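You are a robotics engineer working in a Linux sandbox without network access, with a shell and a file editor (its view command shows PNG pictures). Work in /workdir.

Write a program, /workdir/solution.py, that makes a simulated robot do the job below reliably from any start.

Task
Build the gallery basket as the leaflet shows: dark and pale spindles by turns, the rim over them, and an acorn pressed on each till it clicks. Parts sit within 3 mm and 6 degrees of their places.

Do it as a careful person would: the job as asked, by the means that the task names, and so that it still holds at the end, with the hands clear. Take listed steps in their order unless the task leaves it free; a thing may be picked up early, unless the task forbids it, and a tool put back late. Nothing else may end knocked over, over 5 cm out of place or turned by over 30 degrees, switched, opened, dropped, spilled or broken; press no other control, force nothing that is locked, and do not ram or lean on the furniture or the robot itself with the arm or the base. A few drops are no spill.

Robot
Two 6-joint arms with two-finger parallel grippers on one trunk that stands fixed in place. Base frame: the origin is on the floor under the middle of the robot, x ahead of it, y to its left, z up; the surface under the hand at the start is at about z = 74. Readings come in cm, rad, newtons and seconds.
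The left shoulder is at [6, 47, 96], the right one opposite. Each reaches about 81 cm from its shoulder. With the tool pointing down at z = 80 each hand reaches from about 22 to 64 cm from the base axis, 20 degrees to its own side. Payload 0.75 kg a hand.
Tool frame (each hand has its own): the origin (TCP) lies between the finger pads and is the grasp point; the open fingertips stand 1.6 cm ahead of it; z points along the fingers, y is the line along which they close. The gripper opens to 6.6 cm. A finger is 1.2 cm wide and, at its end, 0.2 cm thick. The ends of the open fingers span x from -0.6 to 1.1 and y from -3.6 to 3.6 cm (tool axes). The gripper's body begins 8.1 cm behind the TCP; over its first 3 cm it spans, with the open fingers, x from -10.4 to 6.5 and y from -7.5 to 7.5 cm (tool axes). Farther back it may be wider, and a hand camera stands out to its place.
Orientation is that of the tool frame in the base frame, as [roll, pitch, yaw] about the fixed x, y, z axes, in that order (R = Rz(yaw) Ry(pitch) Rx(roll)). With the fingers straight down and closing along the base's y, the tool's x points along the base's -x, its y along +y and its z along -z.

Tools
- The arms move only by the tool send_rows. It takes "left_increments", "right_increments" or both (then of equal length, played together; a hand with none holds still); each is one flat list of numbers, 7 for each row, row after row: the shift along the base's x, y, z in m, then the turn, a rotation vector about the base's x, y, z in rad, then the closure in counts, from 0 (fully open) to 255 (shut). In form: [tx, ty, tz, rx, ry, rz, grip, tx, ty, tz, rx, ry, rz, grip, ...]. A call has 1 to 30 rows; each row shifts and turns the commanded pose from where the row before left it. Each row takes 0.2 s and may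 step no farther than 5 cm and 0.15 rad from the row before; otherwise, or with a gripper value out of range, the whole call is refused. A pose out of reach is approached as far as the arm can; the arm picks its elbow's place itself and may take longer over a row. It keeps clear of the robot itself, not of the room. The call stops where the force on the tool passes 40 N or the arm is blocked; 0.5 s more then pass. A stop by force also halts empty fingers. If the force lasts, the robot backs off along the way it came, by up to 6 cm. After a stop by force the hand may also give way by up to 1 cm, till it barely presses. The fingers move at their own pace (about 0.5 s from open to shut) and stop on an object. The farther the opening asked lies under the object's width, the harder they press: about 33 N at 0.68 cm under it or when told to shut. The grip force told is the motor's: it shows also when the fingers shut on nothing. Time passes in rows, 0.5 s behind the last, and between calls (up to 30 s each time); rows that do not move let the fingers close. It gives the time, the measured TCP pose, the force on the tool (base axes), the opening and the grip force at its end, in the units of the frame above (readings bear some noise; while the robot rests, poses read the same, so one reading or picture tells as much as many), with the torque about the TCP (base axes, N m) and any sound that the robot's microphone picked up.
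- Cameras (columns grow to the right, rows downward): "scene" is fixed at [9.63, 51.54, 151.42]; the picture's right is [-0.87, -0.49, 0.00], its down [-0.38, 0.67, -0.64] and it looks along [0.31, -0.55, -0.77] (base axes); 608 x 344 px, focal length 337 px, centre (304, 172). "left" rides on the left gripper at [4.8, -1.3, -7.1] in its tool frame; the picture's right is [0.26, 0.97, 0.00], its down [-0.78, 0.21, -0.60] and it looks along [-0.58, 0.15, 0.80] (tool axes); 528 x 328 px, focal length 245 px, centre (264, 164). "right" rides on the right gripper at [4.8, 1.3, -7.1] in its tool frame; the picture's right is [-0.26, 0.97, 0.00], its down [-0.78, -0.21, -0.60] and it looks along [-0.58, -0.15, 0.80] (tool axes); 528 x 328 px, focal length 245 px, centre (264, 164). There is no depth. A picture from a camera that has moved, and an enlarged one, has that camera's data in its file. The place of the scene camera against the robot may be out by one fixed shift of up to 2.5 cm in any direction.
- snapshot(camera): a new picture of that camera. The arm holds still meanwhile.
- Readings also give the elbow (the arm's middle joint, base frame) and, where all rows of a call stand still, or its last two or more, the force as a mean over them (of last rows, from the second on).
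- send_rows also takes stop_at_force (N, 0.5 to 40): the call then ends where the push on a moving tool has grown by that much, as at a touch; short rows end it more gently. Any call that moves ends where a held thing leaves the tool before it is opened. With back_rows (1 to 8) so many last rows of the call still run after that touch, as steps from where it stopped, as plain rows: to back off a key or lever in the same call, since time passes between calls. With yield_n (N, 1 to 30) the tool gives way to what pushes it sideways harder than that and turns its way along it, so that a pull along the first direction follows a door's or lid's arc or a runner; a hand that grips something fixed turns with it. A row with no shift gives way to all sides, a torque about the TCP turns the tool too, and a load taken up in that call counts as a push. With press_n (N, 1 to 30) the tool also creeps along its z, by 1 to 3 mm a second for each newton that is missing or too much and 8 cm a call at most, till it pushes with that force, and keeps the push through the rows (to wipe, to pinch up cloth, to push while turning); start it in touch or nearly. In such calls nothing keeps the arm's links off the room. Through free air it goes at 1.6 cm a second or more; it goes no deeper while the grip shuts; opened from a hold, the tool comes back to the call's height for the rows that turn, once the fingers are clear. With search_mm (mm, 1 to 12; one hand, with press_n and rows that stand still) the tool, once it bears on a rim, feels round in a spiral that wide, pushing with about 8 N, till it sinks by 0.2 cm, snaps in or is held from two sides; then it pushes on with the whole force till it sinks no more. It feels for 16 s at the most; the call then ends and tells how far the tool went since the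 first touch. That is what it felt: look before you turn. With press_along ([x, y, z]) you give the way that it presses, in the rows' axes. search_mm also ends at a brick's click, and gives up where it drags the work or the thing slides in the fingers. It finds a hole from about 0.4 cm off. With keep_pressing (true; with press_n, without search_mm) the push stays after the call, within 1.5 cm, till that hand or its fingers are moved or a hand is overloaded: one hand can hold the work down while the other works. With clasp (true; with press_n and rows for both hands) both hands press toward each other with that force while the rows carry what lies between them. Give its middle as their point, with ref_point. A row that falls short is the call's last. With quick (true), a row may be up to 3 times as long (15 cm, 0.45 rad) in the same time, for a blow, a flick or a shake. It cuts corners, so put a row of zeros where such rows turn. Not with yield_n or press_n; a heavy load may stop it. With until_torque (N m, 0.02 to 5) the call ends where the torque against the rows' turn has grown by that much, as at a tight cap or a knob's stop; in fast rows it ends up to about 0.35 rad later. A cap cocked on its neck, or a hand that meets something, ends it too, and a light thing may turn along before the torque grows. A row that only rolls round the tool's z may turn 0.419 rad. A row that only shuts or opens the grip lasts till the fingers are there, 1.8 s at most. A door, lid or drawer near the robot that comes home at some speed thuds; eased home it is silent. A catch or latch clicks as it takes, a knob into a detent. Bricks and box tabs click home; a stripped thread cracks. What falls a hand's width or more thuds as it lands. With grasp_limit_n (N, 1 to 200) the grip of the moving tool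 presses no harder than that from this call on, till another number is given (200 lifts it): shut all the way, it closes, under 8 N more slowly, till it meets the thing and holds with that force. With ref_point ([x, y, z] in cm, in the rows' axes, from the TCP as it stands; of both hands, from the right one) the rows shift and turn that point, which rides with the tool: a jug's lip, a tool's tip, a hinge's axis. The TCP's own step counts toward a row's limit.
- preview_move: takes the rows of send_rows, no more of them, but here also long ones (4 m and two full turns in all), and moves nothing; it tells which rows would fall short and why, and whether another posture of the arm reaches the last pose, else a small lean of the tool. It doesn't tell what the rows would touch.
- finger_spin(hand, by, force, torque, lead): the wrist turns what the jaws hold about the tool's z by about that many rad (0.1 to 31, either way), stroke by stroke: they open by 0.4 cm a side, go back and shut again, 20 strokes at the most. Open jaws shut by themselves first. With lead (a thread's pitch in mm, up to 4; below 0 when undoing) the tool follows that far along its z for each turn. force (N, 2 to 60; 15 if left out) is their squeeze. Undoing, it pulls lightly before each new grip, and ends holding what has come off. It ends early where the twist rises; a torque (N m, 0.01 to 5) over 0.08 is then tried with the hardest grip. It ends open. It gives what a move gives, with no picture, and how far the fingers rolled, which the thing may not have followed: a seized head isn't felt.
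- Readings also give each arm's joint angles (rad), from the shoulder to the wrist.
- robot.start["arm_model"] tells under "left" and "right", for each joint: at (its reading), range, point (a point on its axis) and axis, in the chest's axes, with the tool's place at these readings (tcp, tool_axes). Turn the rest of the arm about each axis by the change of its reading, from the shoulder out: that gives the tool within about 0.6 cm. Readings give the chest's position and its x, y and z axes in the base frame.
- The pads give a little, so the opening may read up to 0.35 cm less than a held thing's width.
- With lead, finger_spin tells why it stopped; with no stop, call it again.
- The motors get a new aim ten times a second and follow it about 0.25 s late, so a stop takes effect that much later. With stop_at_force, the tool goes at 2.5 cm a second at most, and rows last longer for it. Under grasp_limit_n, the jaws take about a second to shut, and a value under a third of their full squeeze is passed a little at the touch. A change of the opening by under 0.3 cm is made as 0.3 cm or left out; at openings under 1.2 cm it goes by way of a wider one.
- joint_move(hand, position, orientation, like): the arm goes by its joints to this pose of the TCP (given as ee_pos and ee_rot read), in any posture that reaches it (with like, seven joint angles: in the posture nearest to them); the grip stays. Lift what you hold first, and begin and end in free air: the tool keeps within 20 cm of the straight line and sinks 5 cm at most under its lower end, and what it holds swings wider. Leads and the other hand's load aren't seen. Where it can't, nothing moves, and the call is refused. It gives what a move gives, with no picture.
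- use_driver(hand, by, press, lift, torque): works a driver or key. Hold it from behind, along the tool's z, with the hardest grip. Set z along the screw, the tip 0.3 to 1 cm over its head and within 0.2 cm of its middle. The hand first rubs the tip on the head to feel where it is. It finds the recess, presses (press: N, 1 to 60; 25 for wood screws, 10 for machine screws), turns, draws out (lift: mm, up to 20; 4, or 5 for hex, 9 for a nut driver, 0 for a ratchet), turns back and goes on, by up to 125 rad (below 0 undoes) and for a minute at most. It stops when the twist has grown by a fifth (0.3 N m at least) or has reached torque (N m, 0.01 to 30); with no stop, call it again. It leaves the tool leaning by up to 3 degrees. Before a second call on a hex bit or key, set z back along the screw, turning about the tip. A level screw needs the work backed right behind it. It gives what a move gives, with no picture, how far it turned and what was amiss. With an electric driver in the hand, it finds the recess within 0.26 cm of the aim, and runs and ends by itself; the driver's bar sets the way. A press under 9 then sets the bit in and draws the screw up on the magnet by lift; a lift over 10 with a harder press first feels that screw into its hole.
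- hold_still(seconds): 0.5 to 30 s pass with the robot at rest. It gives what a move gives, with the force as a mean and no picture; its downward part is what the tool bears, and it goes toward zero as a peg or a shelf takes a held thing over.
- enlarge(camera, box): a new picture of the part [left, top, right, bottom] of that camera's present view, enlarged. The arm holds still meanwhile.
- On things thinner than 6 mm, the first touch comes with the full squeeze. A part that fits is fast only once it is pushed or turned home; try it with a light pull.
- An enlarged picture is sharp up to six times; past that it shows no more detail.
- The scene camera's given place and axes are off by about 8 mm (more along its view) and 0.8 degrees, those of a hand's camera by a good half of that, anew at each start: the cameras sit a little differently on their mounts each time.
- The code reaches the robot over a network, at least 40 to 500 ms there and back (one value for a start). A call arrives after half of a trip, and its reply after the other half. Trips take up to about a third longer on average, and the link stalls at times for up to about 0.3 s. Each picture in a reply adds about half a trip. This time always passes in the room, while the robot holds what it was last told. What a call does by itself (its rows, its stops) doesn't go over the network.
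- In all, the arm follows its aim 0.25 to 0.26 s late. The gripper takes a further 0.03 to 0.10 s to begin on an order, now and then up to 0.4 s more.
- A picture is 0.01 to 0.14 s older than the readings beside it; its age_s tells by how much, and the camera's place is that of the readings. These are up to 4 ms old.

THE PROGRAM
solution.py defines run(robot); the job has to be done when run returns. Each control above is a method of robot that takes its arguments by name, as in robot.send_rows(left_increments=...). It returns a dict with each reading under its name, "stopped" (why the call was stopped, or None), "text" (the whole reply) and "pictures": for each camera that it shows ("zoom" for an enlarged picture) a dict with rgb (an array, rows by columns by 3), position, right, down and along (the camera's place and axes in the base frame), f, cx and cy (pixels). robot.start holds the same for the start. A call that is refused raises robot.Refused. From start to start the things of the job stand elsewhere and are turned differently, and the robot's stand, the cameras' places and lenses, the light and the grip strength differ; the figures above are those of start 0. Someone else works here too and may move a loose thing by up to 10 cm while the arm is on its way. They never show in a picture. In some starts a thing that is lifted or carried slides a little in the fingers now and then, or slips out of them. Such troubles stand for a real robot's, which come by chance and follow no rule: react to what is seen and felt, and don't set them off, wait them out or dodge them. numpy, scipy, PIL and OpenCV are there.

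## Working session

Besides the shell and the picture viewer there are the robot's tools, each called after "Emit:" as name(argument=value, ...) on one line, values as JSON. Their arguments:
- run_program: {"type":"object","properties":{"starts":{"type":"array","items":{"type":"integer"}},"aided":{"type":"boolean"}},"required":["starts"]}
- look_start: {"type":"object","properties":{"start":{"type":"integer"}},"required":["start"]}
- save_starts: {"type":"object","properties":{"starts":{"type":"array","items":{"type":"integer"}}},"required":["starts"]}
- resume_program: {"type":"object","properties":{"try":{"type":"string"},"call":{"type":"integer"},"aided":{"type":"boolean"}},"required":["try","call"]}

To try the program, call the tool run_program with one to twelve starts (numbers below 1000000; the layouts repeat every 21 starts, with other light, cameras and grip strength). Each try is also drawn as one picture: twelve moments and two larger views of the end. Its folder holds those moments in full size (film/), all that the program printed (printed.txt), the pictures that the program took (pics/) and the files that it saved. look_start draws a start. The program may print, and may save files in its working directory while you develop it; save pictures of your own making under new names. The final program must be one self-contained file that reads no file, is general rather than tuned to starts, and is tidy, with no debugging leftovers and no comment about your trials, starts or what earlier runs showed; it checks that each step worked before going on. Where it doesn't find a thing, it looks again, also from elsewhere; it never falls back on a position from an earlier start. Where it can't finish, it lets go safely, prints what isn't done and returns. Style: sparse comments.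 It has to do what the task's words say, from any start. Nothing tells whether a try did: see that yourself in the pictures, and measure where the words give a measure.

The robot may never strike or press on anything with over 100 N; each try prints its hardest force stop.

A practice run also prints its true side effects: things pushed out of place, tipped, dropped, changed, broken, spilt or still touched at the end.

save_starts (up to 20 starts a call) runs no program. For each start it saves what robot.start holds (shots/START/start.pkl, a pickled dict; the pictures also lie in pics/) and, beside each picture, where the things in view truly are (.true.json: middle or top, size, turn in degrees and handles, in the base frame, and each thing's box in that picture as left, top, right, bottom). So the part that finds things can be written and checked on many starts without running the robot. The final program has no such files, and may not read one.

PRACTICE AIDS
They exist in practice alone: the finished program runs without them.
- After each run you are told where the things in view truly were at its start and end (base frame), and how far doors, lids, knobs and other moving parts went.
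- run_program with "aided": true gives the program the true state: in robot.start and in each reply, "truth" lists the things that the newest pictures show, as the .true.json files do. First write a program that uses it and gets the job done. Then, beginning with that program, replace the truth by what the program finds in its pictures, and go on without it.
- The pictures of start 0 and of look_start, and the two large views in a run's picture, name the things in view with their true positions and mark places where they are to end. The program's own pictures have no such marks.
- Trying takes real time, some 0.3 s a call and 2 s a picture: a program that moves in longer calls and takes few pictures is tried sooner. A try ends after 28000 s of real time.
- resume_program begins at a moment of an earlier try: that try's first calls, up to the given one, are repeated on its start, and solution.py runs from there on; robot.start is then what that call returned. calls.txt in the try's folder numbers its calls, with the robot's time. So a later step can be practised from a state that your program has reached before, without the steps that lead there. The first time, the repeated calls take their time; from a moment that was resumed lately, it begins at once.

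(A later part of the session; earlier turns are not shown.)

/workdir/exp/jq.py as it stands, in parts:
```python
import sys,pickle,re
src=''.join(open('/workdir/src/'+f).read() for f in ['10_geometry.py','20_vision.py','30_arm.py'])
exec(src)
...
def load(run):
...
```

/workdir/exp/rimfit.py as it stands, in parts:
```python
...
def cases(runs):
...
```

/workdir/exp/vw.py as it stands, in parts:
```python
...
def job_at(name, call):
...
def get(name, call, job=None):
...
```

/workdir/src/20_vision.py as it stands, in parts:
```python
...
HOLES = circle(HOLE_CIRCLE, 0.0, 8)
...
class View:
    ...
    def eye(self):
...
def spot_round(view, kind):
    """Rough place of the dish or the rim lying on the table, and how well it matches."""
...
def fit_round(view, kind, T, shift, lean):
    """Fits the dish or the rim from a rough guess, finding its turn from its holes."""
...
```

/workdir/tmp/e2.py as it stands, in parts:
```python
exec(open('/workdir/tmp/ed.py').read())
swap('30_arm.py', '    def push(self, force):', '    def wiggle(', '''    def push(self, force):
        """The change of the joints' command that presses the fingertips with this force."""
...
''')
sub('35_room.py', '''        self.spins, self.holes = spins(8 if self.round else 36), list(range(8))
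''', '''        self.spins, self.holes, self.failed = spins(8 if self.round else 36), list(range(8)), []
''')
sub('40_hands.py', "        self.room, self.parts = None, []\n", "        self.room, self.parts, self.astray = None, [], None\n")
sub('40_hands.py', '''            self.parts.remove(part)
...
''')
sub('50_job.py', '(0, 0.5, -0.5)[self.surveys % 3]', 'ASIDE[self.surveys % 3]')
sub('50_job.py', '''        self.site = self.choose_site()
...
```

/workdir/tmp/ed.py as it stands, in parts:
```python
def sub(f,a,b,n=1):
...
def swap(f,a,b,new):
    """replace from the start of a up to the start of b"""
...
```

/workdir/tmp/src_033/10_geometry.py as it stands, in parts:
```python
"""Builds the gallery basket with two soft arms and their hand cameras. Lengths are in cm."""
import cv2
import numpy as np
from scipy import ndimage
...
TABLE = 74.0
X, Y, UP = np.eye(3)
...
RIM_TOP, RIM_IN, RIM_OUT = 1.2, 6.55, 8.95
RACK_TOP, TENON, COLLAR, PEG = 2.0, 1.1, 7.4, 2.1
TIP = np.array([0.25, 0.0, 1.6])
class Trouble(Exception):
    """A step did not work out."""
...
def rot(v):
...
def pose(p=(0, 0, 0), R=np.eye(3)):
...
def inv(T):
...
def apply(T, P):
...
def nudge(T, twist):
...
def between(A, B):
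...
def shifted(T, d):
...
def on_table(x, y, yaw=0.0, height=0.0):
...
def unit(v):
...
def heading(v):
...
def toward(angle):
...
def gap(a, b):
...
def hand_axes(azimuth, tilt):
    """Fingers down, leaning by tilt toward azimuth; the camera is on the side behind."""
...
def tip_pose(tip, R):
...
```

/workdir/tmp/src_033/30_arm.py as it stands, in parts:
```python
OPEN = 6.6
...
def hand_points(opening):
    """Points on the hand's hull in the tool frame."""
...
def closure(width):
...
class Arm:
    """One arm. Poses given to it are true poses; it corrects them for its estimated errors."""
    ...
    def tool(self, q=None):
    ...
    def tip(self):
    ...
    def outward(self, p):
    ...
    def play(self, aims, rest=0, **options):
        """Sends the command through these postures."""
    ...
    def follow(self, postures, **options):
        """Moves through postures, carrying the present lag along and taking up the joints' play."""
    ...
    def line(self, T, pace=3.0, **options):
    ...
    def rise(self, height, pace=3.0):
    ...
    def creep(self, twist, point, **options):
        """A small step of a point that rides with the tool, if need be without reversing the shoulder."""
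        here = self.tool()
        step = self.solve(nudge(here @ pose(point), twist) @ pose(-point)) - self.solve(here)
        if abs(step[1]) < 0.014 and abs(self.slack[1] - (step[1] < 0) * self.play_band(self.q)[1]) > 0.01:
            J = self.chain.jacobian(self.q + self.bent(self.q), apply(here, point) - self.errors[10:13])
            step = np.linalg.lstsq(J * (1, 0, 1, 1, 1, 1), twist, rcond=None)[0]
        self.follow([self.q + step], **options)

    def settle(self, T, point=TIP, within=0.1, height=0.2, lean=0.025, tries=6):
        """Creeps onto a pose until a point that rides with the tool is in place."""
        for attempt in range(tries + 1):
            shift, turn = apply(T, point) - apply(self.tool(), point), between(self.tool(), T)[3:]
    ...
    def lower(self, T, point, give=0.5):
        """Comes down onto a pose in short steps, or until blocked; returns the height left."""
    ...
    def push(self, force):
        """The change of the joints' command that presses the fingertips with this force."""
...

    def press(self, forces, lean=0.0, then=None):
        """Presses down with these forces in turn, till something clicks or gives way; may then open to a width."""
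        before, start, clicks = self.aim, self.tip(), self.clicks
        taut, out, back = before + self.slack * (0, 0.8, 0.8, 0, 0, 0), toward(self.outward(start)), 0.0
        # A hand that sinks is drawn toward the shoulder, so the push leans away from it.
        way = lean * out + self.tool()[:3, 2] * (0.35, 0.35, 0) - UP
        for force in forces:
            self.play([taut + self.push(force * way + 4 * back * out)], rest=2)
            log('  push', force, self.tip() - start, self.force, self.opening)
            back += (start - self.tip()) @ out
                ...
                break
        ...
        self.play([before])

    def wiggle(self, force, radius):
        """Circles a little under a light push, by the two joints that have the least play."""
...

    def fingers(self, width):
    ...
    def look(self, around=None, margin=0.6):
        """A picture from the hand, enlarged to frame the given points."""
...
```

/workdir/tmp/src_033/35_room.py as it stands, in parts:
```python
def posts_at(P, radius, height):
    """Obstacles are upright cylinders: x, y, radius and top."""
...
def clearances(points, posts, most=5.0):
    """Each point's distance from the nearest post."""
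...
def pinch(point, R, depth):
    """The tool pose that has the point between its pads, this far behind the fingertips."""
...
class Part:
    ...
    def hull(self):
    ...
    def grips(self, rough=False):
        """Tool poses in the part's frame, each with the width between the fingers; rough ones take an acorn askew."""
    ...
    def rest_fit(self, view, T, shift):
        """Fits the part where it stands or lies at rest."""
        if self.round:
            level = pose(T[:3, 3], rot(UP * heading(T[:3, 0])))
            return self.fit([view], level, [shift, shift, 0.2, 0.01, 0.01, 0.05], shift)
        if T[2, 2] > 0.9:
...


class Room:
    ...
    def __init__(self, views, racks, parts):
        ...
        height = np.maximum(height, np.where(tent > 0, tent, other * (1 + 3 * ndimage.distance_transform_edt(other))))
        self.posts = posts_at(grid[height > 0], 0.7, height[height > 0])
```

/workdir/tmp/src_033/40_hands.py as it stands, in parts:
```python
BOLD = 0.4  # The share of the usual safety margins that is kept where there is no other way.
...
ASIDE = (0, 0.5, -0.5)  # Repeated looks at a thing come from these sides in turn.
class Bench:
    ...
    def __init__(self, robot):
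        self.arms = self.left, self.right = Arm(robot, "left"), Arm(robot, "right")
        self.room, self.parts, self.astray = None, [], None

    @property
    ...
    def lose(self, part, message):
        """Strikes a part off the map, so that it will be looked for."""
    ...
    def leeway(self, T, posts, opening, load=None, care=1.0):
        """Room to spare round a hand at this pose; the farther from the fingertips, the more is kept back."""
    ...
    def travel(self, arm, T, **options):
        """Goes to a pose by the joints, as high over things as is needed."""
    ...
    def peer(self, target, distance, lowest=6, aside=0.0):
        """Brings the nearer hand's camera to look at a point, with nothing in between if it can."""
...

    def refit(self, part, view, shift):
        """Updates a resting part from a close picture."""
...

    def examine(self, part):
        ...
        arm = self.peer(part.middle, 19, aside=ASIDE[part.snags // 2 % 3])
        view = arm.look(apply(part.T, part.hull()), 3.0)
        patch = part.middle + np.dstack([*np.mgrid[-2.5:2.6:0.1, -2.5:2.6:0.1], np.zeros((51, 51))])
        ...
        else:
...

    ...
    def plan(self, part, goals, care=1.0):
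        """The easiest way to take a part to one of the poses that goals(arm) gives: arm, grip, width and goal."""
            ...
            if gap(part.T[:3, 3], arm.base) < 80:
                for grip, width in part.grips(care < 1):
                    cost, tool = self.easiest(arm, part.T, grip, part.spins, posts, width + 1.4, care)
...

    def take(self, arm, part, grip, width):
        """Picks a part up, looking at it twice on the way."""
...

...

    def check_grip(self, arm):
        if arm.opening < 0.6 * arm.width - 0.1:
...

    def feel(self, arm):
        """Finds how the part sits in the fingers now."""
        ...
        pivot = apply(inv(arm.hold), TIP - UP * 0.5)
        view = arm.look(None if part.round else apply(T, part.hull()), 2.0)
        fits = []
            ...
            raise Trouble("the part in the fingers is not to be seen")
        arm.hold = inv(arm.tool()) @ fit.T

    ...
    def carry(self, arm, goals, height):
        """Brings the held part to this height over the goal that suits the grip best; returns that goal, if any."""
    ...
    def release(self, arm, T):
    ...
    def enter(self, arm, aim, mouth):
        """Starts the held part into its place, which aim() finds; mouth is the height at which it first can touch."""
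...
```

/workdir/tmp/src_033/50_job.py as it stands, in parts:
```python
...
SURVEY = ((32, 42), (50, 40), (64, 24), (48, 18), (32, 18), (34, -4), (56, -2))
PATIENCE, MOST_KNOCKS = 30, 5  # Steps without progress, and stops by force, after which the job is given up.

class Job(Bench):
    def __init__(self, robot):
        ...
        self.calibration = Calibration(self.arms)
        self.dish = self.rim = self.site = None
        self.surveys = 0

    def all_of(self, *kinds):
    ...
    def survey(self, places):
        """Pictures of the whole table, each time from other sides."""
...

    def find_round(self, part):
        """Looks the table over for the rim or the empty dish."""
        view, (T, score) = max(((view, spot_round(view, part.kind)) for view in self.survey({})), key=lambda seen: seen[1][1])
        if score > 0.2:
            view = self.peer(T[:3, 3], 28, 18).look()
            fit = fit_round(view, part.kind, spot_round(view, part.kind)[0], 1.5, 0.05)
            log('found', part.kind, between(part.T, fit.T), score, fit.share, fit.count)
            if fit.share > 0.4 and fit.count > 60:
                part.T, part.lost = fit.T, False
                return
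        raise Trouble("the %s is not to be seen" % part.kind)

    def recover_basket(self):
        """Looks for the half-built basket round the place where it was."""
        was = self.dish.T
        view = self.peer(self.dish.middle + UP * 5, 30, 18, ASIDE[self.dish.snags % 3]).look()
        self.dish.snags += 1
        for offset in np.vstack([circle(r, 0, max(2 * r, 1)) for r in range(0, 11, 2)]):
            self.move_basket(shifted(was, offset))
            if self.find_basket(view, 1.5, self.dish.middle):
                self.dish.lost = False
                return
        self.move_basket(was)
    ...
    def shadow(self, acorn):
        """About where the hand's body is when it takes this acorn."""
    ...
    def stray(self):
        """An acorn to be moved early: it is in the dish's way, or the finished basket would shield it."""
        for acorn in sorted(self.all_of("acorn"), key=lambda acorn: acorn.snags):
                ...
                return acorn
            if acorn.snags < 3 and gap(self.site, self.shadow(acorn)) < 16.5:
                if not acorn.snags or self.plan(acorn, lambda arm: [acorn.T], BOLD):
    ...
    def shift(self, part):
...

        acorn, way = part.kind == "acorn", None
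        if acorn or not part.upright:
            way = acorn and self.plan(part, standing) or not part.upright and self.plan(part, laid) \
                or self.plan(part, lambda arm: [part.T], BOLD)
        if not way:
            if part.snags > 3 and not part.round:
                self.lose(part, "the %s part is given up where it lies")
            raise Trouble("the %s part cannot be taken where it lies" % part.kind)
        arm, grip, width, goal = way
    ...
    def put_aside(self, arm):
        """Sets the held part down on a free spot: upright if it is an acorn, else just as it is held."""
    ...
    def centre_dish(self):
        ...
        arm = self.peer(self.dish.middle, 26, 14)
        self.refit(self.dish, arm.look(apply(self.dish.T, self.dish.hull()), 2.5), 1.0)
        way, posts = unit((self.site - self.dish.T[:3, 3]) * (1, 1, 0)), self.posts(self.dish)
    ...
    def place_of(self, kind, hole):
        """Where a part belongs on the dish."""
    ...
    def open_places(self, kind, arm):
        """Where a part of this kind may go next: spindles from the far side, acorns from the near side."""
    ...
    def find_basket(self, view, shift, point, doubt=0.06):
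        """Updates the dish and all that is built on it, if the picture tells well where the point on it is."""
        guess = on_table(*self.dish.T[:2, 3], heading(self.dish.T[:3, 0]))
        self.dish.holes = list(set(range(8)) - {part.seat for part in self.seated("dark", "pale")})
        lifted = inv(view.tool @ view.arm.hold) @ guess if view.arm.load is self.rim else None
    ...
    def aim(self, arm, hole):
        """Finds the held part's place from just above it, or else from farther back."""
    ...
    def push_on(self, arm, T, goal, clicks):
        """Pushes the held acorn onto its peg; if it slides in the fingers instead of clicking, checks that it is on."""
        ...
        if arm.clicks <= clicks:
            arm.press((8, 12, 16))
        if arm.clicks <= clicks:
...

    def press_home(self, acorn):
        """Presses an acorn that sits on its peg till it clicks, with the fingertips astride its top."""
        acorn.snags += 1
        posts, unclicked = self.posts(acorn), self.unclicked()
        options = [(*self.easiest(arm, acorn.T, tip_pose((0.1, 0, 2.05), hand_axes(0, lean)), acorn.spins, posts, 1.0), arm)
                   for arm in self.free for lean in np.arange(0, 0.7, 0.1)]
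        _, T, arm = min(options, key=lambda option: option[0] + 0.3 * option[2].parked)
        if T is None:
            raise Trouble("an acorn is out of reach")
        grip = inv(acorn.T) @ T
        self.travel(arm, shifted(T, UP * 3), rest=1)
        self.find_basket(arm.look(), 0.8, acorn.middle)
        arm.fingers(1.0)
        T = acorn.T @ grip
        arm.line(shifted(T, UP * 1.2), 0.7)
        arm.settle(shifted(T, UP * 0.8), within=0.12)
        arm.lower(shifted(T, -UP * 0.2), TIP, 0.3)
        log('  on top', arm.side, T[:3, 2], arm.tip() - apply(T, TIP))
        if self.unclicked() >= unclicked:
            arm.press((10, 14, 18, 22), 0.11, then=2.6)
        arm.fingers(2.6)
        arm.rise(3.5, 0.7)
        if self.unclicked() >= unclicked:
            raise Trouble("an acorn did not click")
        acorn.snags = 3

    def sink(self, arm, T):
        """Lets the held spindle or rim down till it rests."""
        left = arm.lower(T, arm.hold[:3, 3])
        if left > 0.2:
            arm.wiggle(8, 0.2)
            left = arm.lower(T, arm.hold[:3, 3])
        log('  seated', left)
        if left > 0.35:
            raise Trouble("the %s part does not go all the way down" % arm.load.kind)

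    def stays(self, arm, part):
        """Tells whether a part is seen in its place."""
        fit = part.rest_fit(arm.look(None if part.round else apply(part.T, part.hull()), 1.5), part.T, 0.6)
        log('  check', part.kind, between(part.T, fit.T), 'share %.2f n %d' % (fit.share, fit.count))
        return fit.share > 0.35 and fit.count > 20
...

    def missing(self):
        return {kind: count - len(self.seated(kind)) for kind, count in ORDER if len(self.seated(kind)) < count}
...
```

View /workdir/tmp/a.png

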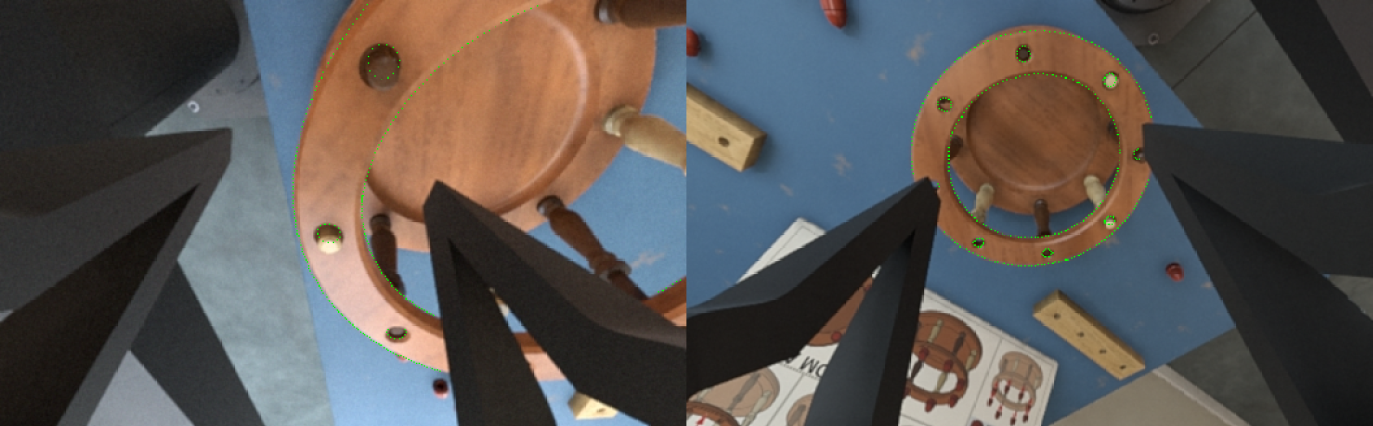

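```bash
cd /workdir; cat > tmp/e.py <<'EOF'
exec(open('/workdir/tmp/ed.py').read())
# arm
sub('30_arm.py','''        self.follow([self.q + step], **options)

''','''        self.follow([self.q + step], **options)
        if self.force[2] > 22:
            raise Trouble("the %s hand bears on something" % self.side)

''')
swap('30_arm.py','    def press(self','    def wiggle','''    def press(self, forces, slip, then=None):
        """Presses down with these forces in turn, till it clicks or the fingers slip; may then open to a width."""
        before, start, clicks = self.aim, self.tip(), self.clicks
        taut, out, back = before + self.slack * (0, 0.8, 0.8, 0, 0, 0), toward(self.outward(start)), 0.0
        # A hand that sinks is drawn toward the shoulder, so the push leans away from it.
        way = self.tool()[:3, 2] * (0.35, 0.35, 0) - UP
        for force in forces:
            self.play([taut + self.push(force * way + 4 * back * out)], rest=2)
            log('  push', force, self.tip() - start, self.force, self.opening)
            back += (start - self.tip()) @ out
            if self.clicks != clicks or max(gap(self.tip(), start), start[2] - self.tip()[2]) > slip:
                break
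        self.grip = closure(then) if then else self.grip
        self.play([before])

''')
# room
sub('35_room.py','''            level = pose(T[:3, 3], rot(UP * heading(T[:3, 0])))
            return self.fit([view], level, [shift, shift, 0.2, 0.01, 0.01, 0.05], shift)''','''            T = T if T[2, 3] > TABLE + 3 else pose(T[:3, 3], rot(UP * heading(T[:3, 0])))
            return self.fit([view], T, [shift, shift, 0.2, 0.01, 0.01, 0.05], shift)''')
sub('35_room.py','''        self.posts = posts_at(grid[height > 0]''','''        # Where another kit begins on the right, parts too small to be seen may lie about.
        foreign = other & (ndimage.distance_transform_edt(tent == 0) > 6) & (y < min(part.T[1, 3] for part in parts) - 8)
        height = np.maximum(height, 3.0 * (table & (y < y[foreign].max(initial=-99) + 2)))
        self.posts = posts_at(grid[height > 0]''')
# hands
sub('40_hands.py','''        self.room, self.parts, self.astray = None, [], None
''','''        self.room = self.dish = self.astray = None
        self.parts = []
''')
sub('40_hands.py','''    def refit(self, part, view, shift):''','''    def close_up(self, arm, part, T, margin):
        """A picture of a part that is about at T."""
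        view = arm.look(None if part.round else apply(T, part.hull()), margin)
        view.dish = self.dish.middle
        return view

    def refit(self, part, view, shift):''')
sub('40_hands.py','view = arm.look(apply(part.T, part.hull()), 3.0)','view = self.close_up(arm, part, part.T, 3.0)')
swap('40_hands.py','    def take(self','    def check_grip','''    def straddle(self, arm, part, grip, width, near=False):
        """Brings the open fingers round a part, looking at it on the way."""
        def at(distance):
            T = part.T @ grip
            tips = apply(T, hand_points(width + 1.4))[:, 2].min() - TABLE
            return shifted(T, unit(UP - T[:3, 2]) * distance + UP * max(0.08 - tips, 0))

        def check(shift):
            self.refit(part, self.close_up(arm, part, part.T, 1.5), shift)
            if arm.comfort(at(0)) < -0.1:
                raise Trouble("a part lies out of reach")

        over = 2.0 if part.round or part.kind == "acorn" else 2.5
        if not near:
            arm.fingers(min(width + 3.0, OPEN))
            self.travel(arm, at(over + 2.5), rest=1)
            arm.settle(at(over + 2.5), within=1.5, height=1.5, lean=0.15, tries=2)
            check(0.8)
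        arm.line(at(over + 0.2), 1.0)
        arm.settle(at(over), within=0.25, height=0.4, lean=0.04)
        check(0.3)
        arm.fingers(width + 1.4)
        arm.line(at(0.8), 0.7)
        arm.settle(at(0.5), within=0.2, height=0.3, tries=2)
        arm.settle(at(0.03), within=0.15, height=0.13, tries=5)
        log('  at grip', between(at(0), arm.tool()))

    def take(self, arm, part, grip, width):
        """Picks a part up and checks by the fingers' opening that they hold it as meant."""
        part.failed.append((arm, (part.T @ grip)[:3, 2]))
        for attempt in range(3):
            self.straddle(arm, part, grip, width, attempt > 0)
            arm.grip = 255
            arm.play([], rest=4)
            log('  gripped', arm.opening)
            if -0.4 < arm.opening - width < 0.15:
                break
            arm.fingers(width + 1.4)
        else:
            raise Trouble("the fingers did not close on the part as expected")
        arm.load, arm.hold, arm.width, part.failed = part, inv(arm.tool()) @ part.T, arm.opening, []
        arm.hold[1, 3] -= apply(arm.hold @ grip, TIP)[1]
        arm.rise(3.5, 0.6)

    def sweep(self, acorn):
        """Slides an acorn at the edge of one arm's reach toward the other arm, between open fingers; tells if it could."""
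        def remoteness(p):
            return min(gap(p, arm.base) for arm in self.arms)

        posts, options = self.posts(acorn), []
        for arm in self.free:
            for lean in (0.6, 0.7, 0.8, 0.9):
                for turn in (0, 0.2, -0.2, 0.4, -0.4):
                    T = pinch(acorn.middle, hand_axes(arm.outward(acorn.middle) + turn, lean), 0.6)
                    for way in (T[:3, 1] * 5, T[:3, 1] * -5):
                        path = [shifted(T, UP * 0.15 + way * u) for u in (0, 0.5, 1)]
                        comfort = min(arm.comfort(step) for step in path + [shifted(T, UP * 3)])
                        gain = remoteness(acorn.middle) - remoteness(acorn.middle + way)
                        if comfort > -0.07 and gain > 1 and clearances(acorn.middle + way, posts) > 2.5 \\
                                and all(self.leeway(step, posts, 3.2, care=BOLD) > 0 for step in path):
                            options.append((0.1 * gain + 3 * min(comfort, 0.15) - 0.3 * lean, arm, T, way))
        log('sweep', len(options))
        if options:
            _, arm, T, way = max(options, key=lambda option: option[0])
            log('  sweep', arm.side, T[:3, 2], way, arm.comfort(T))
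            self.straddle(arm, acorn, inv(acorn.T) @ T, 1.8)
            arm.line(shifted(arm.tool(), way), 0.4)
            arm.fingers(4.4)
            arm.rise(3.5, 0.7)
            acorn.T = shifted(acorn.T, 0.85 * way)
        return bool(options)

''')
swap('40_hands.py','''        view = arm.look(None if part.round else apply(T, part.hull()), 2.0)''','''        arm.hold = inv(arm.tool()) @ fit.T''','''        view, fits = self.close_up(arm, part, T, 2.0), []
        slips = [np.r_[0, 0, 0, Y * turn] for turn in (0, 0.1, -0.1, 0.22, -0.22, 0.36, -0.36, 0.55, -0.55)]
        slips += [np.r_[UP * slide, tilt, turn, 0] for slide in (0, -0.7, 0.5) for tilt in (0.12, -0.12, 0)
                  for turn in (0, 0.12, -0.12) if part.round]
        for slip in slips:
            guess = nudge(T @ pose(pivot), np.kron(np.eye(2), axes) @ slip) @ pose(-pivot)
            fits.append(part.fit([view], guess, [0.2, 0.1, 0.2, 0.04, 0.1, 0.03], 0.6, pivot, axes))
            if fits[-1].share > 0.75:
                break
        fit = max(fits, key=lambda fit: fit.share - 0.3 * np.linalg.norm(fit.T[:3, 2] - T[:3, 2]))
        log('  in hand', between(arm.hold, inv(arm.tool()) @ fit.T), 'shares', np.array([fit.share for fit in fits]), fit.count)
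        if fit.share < 0.45:
            raise Trouble("the part in the fingers is not to be seen")
''')
# job
sub('50_job.py','self.dish = self.rim = self.site = None','self.rim = self.site = None')
swap('50_job.py','    def find_round','    def recover_basket','''    def find_round(self, part):
        """Looks for the rim on top of the spindles, then over the table for the rim or the empty dish."""
        def found(view, T, lean):
            view.dish = self.dish.middle
            fit = fit_round(view, part.kind, T, 1.5, lean)
            log('found', part.kind, between(part.T, fit.T), fit.share, fit.count)
            if fit.share > 0.45 and fit.count > 60:
                part.T, part.lost = fit.T, False
            return not part.lost

        if part is self.rim:
            T = shifted(self.place_of("rim", 0), UP * PEG / 2)
            if found(self.peer(T[:3, 3], 26, 18, ASIDE[part.snags % 3]).look(), T, 0.1):
                return
        T, score = max((spot_round(view, part.kind) for view in self.survey({})), key=lambda seen: seen[1])
        if score > 0.2:
            view = self.peer(T[:3, 3], 28, 18).look()
            if found(view, spot_round(view, part.kind)[0], 0.05):
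                return
        raise Trouble("the %s is not to be seen" % part.kind)

''')
sub('50_job.py','''        acorn, way = part.kind == "acorn", None
        if acorn or not part.upright:
            way = acorn and self.plan(part, standing) or not part.upright and self.plan(part, laid) \\
                or self.plan(part, lambda arm: [part.T], BOLD)
        if not way:
''','''        acorn, way = part.kind == "acorn", None
        if acorn or not part.upright:
            way = acorn and self.plan(part, standing) or not part.upright and self.plan(part, laid)
            if not way and acorn and min(gap(part.middle, arm.base) for arm in self.arms) > 66 and self.sweep(part):
                return
            way = way or self.plan(part, lambda arm: [part.T], BOLD)
        if not way:
''')
sub('50_job.py','self.refit(self.dish, arm.look(apply(self.dish.T, self.dish.hull()), 2.5), 1.0)','self.refit(self.dish, arm.look(), 1.0)')
sub('50_job.py','''        guess = on_table(*self.dish.T[:2, 3], heading(self.dish.T[:3, 0]))
''','''        guess, view.dish = on_table(*self.dish.T[:2, 3], heading(self.dish.T[:3, 0])), self.dish.middle
''')
sub('50_job.py','arm.press((8, 12, 16))','arm.press((8, 12, 16, 20), 0.5)')
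swap('50_job.py','    def press_home','    def missing','''    def press_home(self, acorn):
        """Presses an acorn that sits on its peg till it clicks, with a fingertip before its top and one behind."""
        acorn.snags += 1
        posts, unclicked, top, options = self.posts(acorn), self.unclicked(), apply(acorn.T, UP * 2), []
        for arm in self.free:
            for roll in (np.pi / 2, -np.pi / 2)[::(-1) ** acorn.snags]:
                for lean in np.arange(0, 0.75, 0.05):
                    out = arm.outward(top)
                    T = tip_pose(top - toward(out) * 0.2 * lean, hand_axes(out, lean) @ rot(UP * roll))
                    comfort = min(arm.comfort(T), arm.comfort(shifted(T, UP * 3)))
                    if comfort > 0 and self.leeway(T, posts, 2.6) > 0:
                        options.append((round(lean + 1.5 * max(0.25 - comfort, 0) + 0.15 * arm.parked, 2), arm, T))
        if not options:
            raise Trouble("an acorn is out of reach")
        _, arm, T = min(options, key=lambda option: option[0])
        grip = inv(acorn.T) @ T
        self.travel(arm, shifted(T, UP * 3), rest=1)
        self.find_basket(arm.look(), 0.8, acorn.middle)
        arm.fingers(1.1)
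        T = acorn.T @ grip
        arm.line(shifted(T, UP * 1.2), 0.7)
        arm.settle(shifted(T, UP * 0.8), within=0.12)
        if arm.lower(shifted(T, -UP * 0.2), TIP, 0.4) > 0.55:
            arm.lower(shifted(T, -UP * 0.2), TIP, 0.6)
        log('  on top', arm.side, T[:3, 2], arm.tip() - apply(T, TIP))
        if self.unclicked() >= unclicked:
            arm.press((10, 14, 18, 22), 0.9, then=2.6)
        arm.fingers(2.6)
        arm.rise(3.5, 0.7)
        if self.unclicked() >= unclicked:
            raise Trouble("an acorn did not click")
        acorn.snags = CLICKED

    def sink(self, arm, T, goal):
        """Lets the held spindle or rim down till it rests."""
        left = arm.lower(T, arm.hold[:3, 3])
        if left > 0.2:
            arm.wiggle(8, 0.2)
            left = arm.lower(T, arm.hold[:3, 3])
        log('  seated', left)
        if arm.load.round:
            self.feel(arm)
            held = inv(goal) @ arm.tool() @ arm.hold
            log('  rim at', between(np.eye(4), held))
            left = apply(held, HOLES)[:, 2].max() - 0.65
        if left > 0.35:
            raise Trouble("the %s part does not go all the way down" % arm.load.kind)

    def stays(self, arm, part):
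        """Tells whether a part is seen in its place."""
        fit = part.rest_fit(self.close_up(arm, part, part.T, 1.5), part.T, 0.6)
        log('  check', part.kind, between(part.T, fit.T), 'share %.2f n %d' % (fit.share, fit.count))
        return fit.share > (0.55 if part.round else 0.35) and fit.count > 20

    def fit_in(self, arm):
        """Puts the held part in its place and checks that it stays there."""
        part, clicks = arm.load, arm.clicks
        part.snags += 1
        mouth = {"rim": PEG, "acorn": PEG - RIM_TOP}.get(part.kind, TENON)
        goal = self.carry(arm, self.open_places(part.kind, arm), mouth + 2.5)
        if goal is None:
            return self.put_aside(arm)
        hole = 0 if part.round else gap(apply(self.dish.T, HOLES), goal[:3, 3]).argmin()
        T, goal = self.enter(arm, lambda: self.aim(arm, hole), mouth)
        self.push_on(arm, T, goal, clicks) if part.kind == "acorn" else self.sink(arm, T, goal)
        clicked = arm.clicks > clicks
        part.seat, part.snags = hole, CLICKED * clicked
        self.release(arm, goal)
        arm.fingers(min(arm.width + 3.5, OPEN))
        if not (clicked or self.stays(arm, part) or any(self.stays(self.peer(part.middle, 26, 14, aside), part) for aside in ASIDE)):
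            part.seat = None
            self.lose(part, "the %s part did not stay in its place")

''')
sub('50_job.py','''PATIENCE, MOST''','''CLICKED = 10  # An acorn that has clicked is pressed again only after this many vain presses on the others.
PATIENCE, MOST''')
EOF
python3 tmp/e.py; ./build.sh; cat > tmp/t.py <<'EOF'
exec(open('/workdir/exp/rimfit.py').read())
rng=np.random.default_rng(0)
def log(*a): pass
for name,hs,ck in cases(['033'])[:7]:
    job=job_at(name,hs[1]); arm=[a for a in job.arms if a.load][0]
    job,view=get(name,hs[1],job); arm.look=lambda *a: view
    job.feel(arm); hold=arm.hold.copy(); out=[]
    for k in range(6):
        tw=np.r_[rng.normal(0,.1),0,rng.uniform(-.3,1.0),rng.uniform(-.16,.16),rng.uniform(-.16,.16),0]
        piv=pose(TIP-UP*.5); arm.hold=piv@nudge(np.eye(4),tw)@inv(piv)@hold
        try: job.feel(arm); out.append('%.2f'%np.linalg.norm(apply(arm.hold,HOLES)-apply(hold,HOLES),axis=1).max())
        except Trouble: out.append('lost')
    print(name,out)
def log(*a): print(*a)
job=job_at('033s65',565); a=[p for p in job.all_of('acorn') if p.T[0,3]>60 and p.T[1,3]>-5][0]
job.straddle=lambda *a: 1/0
try: job.sweep(a)
except ZeroDivisionError: pass
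job=job_at('033s65',827); a=[p for p in job.all_of('acorn') if p.T[0,3]>60 and p.T[1,3]>-5][0]
job.straddle=lambda *a: 1/0; print(a.middle,[gap(a.middle,arm.base) for arm in job.arms])
try: job.sweep(a)
except ZeroDivisionError: pass
EOF
python3 tmp/t.py; ls runs/033_start65/ | grep ck_5; ls runs/033_start73 | grep ck_10
```

```text
033s14 ['0.35', '0.33', '0.07', '0.02', '0.09', '0.03']
033s15 ['1.23', '0.21', '0.58', '0.81', '0.06', '2.04']
033s63 ['0.19', '0.34', '0.43', '0.34', '0.31', '0.52']
033s64 ['0.55', '1.65', '0.03', '1.51', '0.99', '1.26']
033s65 ['0.75', '0.91', '0.52', '0.81', '0.90', '1.05']
033s66 ['0.01', '0.00', '0.06', '0.01', '0.02', '0.39']
033s68 ['0.26', '0.02', '0.02', '0.44', '0.03', '0.36']
sweep 0
[66.  -1.2 75. ] [np.float64(76.96105638568065), np.float64(75.46869682192803)]
sweep 0
ck_514.pkl
ck_538.pkl
ck_560.pkl
ck_566.pkl
ck_587.pkl
ck_1011.pkl
ck_1028.pkl
ck_1042.pkl
ck_1067.pkl
ck_1083.pkl
```

```bash
cd /workdir; cat > tmp/e.py <<'EOF'
exec(open('/workdir/tmp/ed.py').read())
swap('40_hands.py','        slips = [np.r_','            fits.append','''        slips = [(0, turn) for turn in (0, 0.1, -0.1, 0.22, -0.22, 0.36, -0.36, 0.55, -0.55)]
        for slide, turn in slips + [(slide, turn) for slide in (-0.7, 0.5) for turn in (0, 0.15, -0.15) if part.round]:
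            guess = nudge(T @ pose(pivot), np.r_[axes[:, 2] * slide, axes[:, 1] * turn]) @ pose(-pivot)
''')
EOF
python3 tmp/e.py; cat > tmp/t.py <<'EOF'
exec(open('/workdir/exp/rimfit.py').read())
job=job_at('033s65',565); a=[p for p in job.all_of('acorn') if p.T[0,3]>60 and p.T[1,3]>-5][0]
print(a.middle,[gap(a.middle,arm.base) for arm in job.arms],[arm.errors[:3] for arm in job.arms]); posts=job.posts(a); arm=job.right
for lean in (0.7,0.8,0.9):
    T = pinch(a.middle, hand_axes(arm.outward(a.middle), lean), 0.6)
    for way in (T[:3, 1] * 5, T[:3, 1] * -5):
        path = [shifted(T, UP * 0.15 + way * u) for u in (0, 0.5, 1)]
        print(lean,way,np.array([arm.comfort(s) for s in path+[shifted(T,UP*3)]]),clearances(a.middle+way,posts),np.array([job.leeway(s,posts,3.2,care=BOLD) for s in path]))
print(posts[gap(posts,a.middle)<8].round(1).tolist())
EOF
python3 tmp/t.py
```

```text
[62.4 -2.  75. ] [np.float64(74.71152655380504), np.float64(72.1382852582461)] [array([ 0.01, -0.  ,  0.  ]), array([-0., -0.,  0.])]
0.7 [-3.12  3.91  0.  ] [-0.14 -0.15 -0.19  0.04] 5.0 [0.25 0.43 0.43]
0.7 [ 3.12 -3.91 -0.  ] [-0.14 -0.15 -0.19  0.04] 2.251645378151057 [ 0.25 -0.36  0.41]
0.8 [-3.12  3.91  0.  ] [0.04 0.03 0.   0.11] 5.0 [ 0.16  0.43 -0.07]
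0.8 [ 3.12 -3.91 -0.  ] [0.04 0.03 0.   0.11] 2.251645378151057 [ 0.16 -0.64  0.38]
0.9 [-3.12  3.91  0.  ] [0.02 0.03 0.05 0.06] 5.0 [ 0.19  0.43 -0.7 ]
0.9 [ 3.12 -3.91 -0.  ] [0.02 0.03 0.05 0.06] 2.251645378151057 [ 0.19 -0.8   0.37]
[[69.0, 1.0, 0.7, 75.8], [69.0, 2.0, 0.7, 77.5], [70.0, -4.0, 0.7, 75.8], [70.0, -3.0, 0.7, 75.8], [70.0, -2.0, 0.7, 77.5], [70.0, -1.0, 0.7, 77.5], [70.0, 0.0, 0.7, 77.5], [62.8, -7.6, 1.0, 74.0], [62.8, -7.6, 1.0, 74.8], [62.8, -7.6, 1.0, 75.6], [62.8, -7.6, 1.0, 76.4]]
```

```bash
cd /workdir; cat > tmp/e.py <<'EOF'
exec(open('/workdir/tmp/ed.py').read())
swap('40_hands.py','    def sweep','    def check_grip','''    def remoteness(self, p):
        return min(gap(p, arm.base) for arm in self.arms)

    def sweep(self, acorn):
        """Slides an acorn at the edge of one arm's reach toward the other arm, between open fingers; tells if it could."""
        posts, options = self.posts(acorn), []
        for arm, lean, turn, length in product(self.free, (0.6, 0.7, 0.8, 0.9), (0, 0.2, -0.2, 0.4, -0.4), (3, -3, 5, -5)):
            T = pinch(acorn.middle, hand_axes(arm.outward(acorn.middle) + turn, lean), 0.6)
            way = T[:3, 1] * length
            path = [shifted(T, UP * 0.15 + way * u) for u in (0, 0.5, 1)]
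            comfort = min(arm.comfort(step) for step in path + [shifted(T, UP * 3)])
            gain = self.remoteness(acorn.middle) - self.remoteness(acorn.middle + way)
            if comfort > -0.07 and gain > 0 and clearances(acorn.middle + way, posts) > 2.5 \\
                    and all(self.leeway(step, posts, 3.2, care=BOLD) > 0 for step in path):
                options.append((0.1 * gain + 3 * min(comfort, 0.15) - 0.3 * lean, arm, T, way))
        log('sweep', len(options))
        if options:
            _, arm, T, way = max(options, key=lambda option: option[0])
            log('  sweep', arm.side, T[:3, 2], way, arm.comfort(T))
            self.straddle(arm, acorn, inv(acorn.T) @ T, 1.8)
            arm.line(shifted(arm.tool(), way), 0.4)
            arm.fingers(4.0)
            arm.rise(3.5, 0.7)
            acorn.T = shifted(acorn.T, 0.85 * way)
        return bool(options)

''')
sub('10_geometry.py','import cv2\n','from itertools import product\n\nimport cv2\n')
sub('50_job.py','min(gap(part.middle, arm.base) for arm in self.arms) > 66','self.remoteness(part.middle) > FAR')
sub('50_job.py','CLICKED = 10','FAR = 68.5  # From this distance to the nearer shoulder on, few grips reach an acorn.\nCLICKED = 10')
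sub('50_job.py','''        """An acorn to be moved early: it is in the dish's way, or the finished basket would shield it."""''','''        """An acorn to be moved early: it is in the dish's way, or would be hard to get at past the finished basket."""''')
sub('50_job.py','''            if acorn.snags < 3 and gap(self.site, self.shadow(acorn)) < 16.5:''','''            if acorn.snags < 3 and (gap(self.site, self.shadow(acorn)) < 16.5 or self.remoteness(acorn.middle) > FAR + 2):''')
EOF
python3 tmp/e.py; ./build.sh;  cat > tmp/t.py <<'EOF'
exec(open('/workdir/exp/rimfit.py').read())
for call in (62,200,565):
    job=job_at('033s65',call); a=[p for p in job.all_of('acorn') if p.T[0,3]>60 and p.T[1,3]>-5][0]
    job.straddle=lambda *a: 1/0
    try: job.sweep(a)
    except ZeroDivisionError: pass
for d in sorted(glob.glob('/workdir/runs/03[013]_*')):
    name=d.split('/')[-1].replace('_start','s')
    try: job=job_at(name,70)
    except Exception as e: continue
    if job.site is not None: print(name, int(name[4:])%21, np.sort([job.remoteness(a.middle) for a in job.all_of('acorn')])[-3:], job.site[:2],end=' | ')
EOF
python3 tmp/t.py
```

```text
sweep 0
sweep 5
  sweep right [ 0.61  0.49 -0.62] [-3.12  3.91  0.  ] 0.0217231330228059
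sweep 3
  sweep right [ 0.56  0.45 -0.7 ] [-1.87  2.35  0.  ] 0.02544201847869232
030s54 12 [64.82 65.02 66.36] [37.5 -1. ] | 030s55 13 [54.25 59.34 70.21] [31.5  1. ] | 030s56 14 [55.64 56.78 69.15] [41.5 -1. ] | 030s57 15 [44.61 48.29 61.94] [37.5 -1. ] | 030s58 16 [42.43 51.85 70.2 ] [34.5 -1. ] | 030s59 17 [49.58 55.61 66.02] [36.5 -1. ] | 030s60 18 [41.62 48.56 52.39] [34.5 -1. ] | 030s61 19 [53.53 55.81 59.83] [36.5 -1. ] | 030s62 20 [43.36 46.16 49.47] [36.5 -1. ] | 030s66 3 [56.75 64.78 69.63] [36.5 -1. ] | 030s67 4 [53.97 69.21 71.27] [37.5 -1. ] | 030s72 9 [57.71 64.47 71.72] [40.5 -1. ] | 031s12 12 [64.81 64.99 66.33] [37.5 -1. ] | 031s13 13 [54.25 59.34 70.21] [32.5  1. ] | 031s14 14 [55.63 56.77 69.14] [41.5 -1. ] | 031s15 15 [44.59 48.12 62.13] [37.5 -1. ] | 031s16 16 [42.57 51.84 70.55] [34.5 -1. ] | 031s55 13 [54.25 59.34 70.92] [32.5  1. ] | 031s57 15 [44.61 48.29 62.16] [37.5 -1. ] | 031s58 16 [42.22 51.85 70.24] [34.5 -1. ] | 031s62 20 [43.36 46.39 49.68] [36.5 -1. ] | 031s66 3 [57.02 64.78 69.33] [36.5 -1. ] | 031s67 4 [53.97 70.22 71.27] [37.5 -1. ] | 031s72 9 [57.76 64.08 71.97] [40.5 -1. ] | 033s14 14 [55.63 56.77 68.96] [41.5 -1. ] | 033s15 15 [44.59 48.46 62.13] [37.5 -1. ] | 033s63 0 [45.64 48.8  50.45] [36.5 -1. ] | 033s64 1 [65.96 66.19 67.69] [37.5 -1. ] | 033s65 2 [52.11 69.11 72.14] [37.5 -1. ] | 033s66 3 [57.31 65.11 69.63] [36.5 -1. ] | 033s68 5 [65.91 67.09 67.47] [33.5 -2. ] | 033s69 6 [52.76 63.01 70.12] [33.5 -1. ] | 033s70 7 [50.52 53.29 56.73] [34.5 -1. ] | 033s71 8 [55.35 55.82 58.53] [36.5 -1. ] | 033s73 10 [53.76 61.98 69.83] [41.5  1. ] | 033s74 11 [46.82 50.21 68.01] [30.5  3. ] | 
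```

```bash
cd /workdir; cat > tmp/e.py <<'EOF'
exec(open('/workdir/tmp/ed.py').read())
sub('50_job.py','''            if acorn.snags < 3 and (gap(self.site, self.shadow(acorn)) < 16.5 or self.remoteness(acorn.middle) > FAR + 2):''','''            far = self.remoteness(acorn.middle) > FAR + 2 and gap(self.dish.middle, self.site) <= 3
            if acorn.snags < 3 and (far or gap(self.site, self.shadow(acorn)) < 16.5):''')
sub('40_hands.py','part.grips(care < 1)','part.grips(care < 1 and part.snags > 2)')
sub('50_job.py','if part.snags > 3 and not part.round:','if part.snags > 5 and not part.round:')
EOF
python3 tmp/e.py; cat > exp/toppress.py <<'EOF'

# practice: leave every acorn to the top press
_press = Arm.press
def _p(self, forces, slip, then=None):
    if then is None and _TOPONLY[0]: return
    return _press(self, forces, slip, then)
Arm.press = _p
_TOPONLY = [True]
EOF
cat exp/drop.py | head -40; ./build.sh exp/toppress.py
```

```text
DROPS = {(37.43, 33.19, 98.71): ('dark', 1, 0.5), (43.8, 32.19, 100.85): ('pale', 1, 0.4), (34.67, 23.43, 105.04): ('dark', 2, 0.0), (33.43, 11.87, 105.31): ('pale', 2, 0.7), (33.64, 11.07, 102.16): ('acorn', 2, 0.6)}
_fit_in = Job.fit_in
def _dropping(self, arm):
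    plan = DROPS.get(tuple(arm.robot.start['left_ee_pos']))
    if plan and arm.load.kind == plan[0] and len(self.seated(plan[0])) == plan[1] and not getattr(self, 'dropped', False):
        self.dropped = True
        if plan[2]:
            arm.rise(8)
            self.travel(arm, shifted(arm.tool(), (self.dish.middle - arm.tip()) * (plan[2] * 0.8, plan[2] * 0.8, 0)))
        log('DROP', arm.tip())
        arm.fingers(3.0); arm.grip = 255; arm.play([], rest=4)
    return _fit_in(self, arm)
Job.fit_in = _dropping
```

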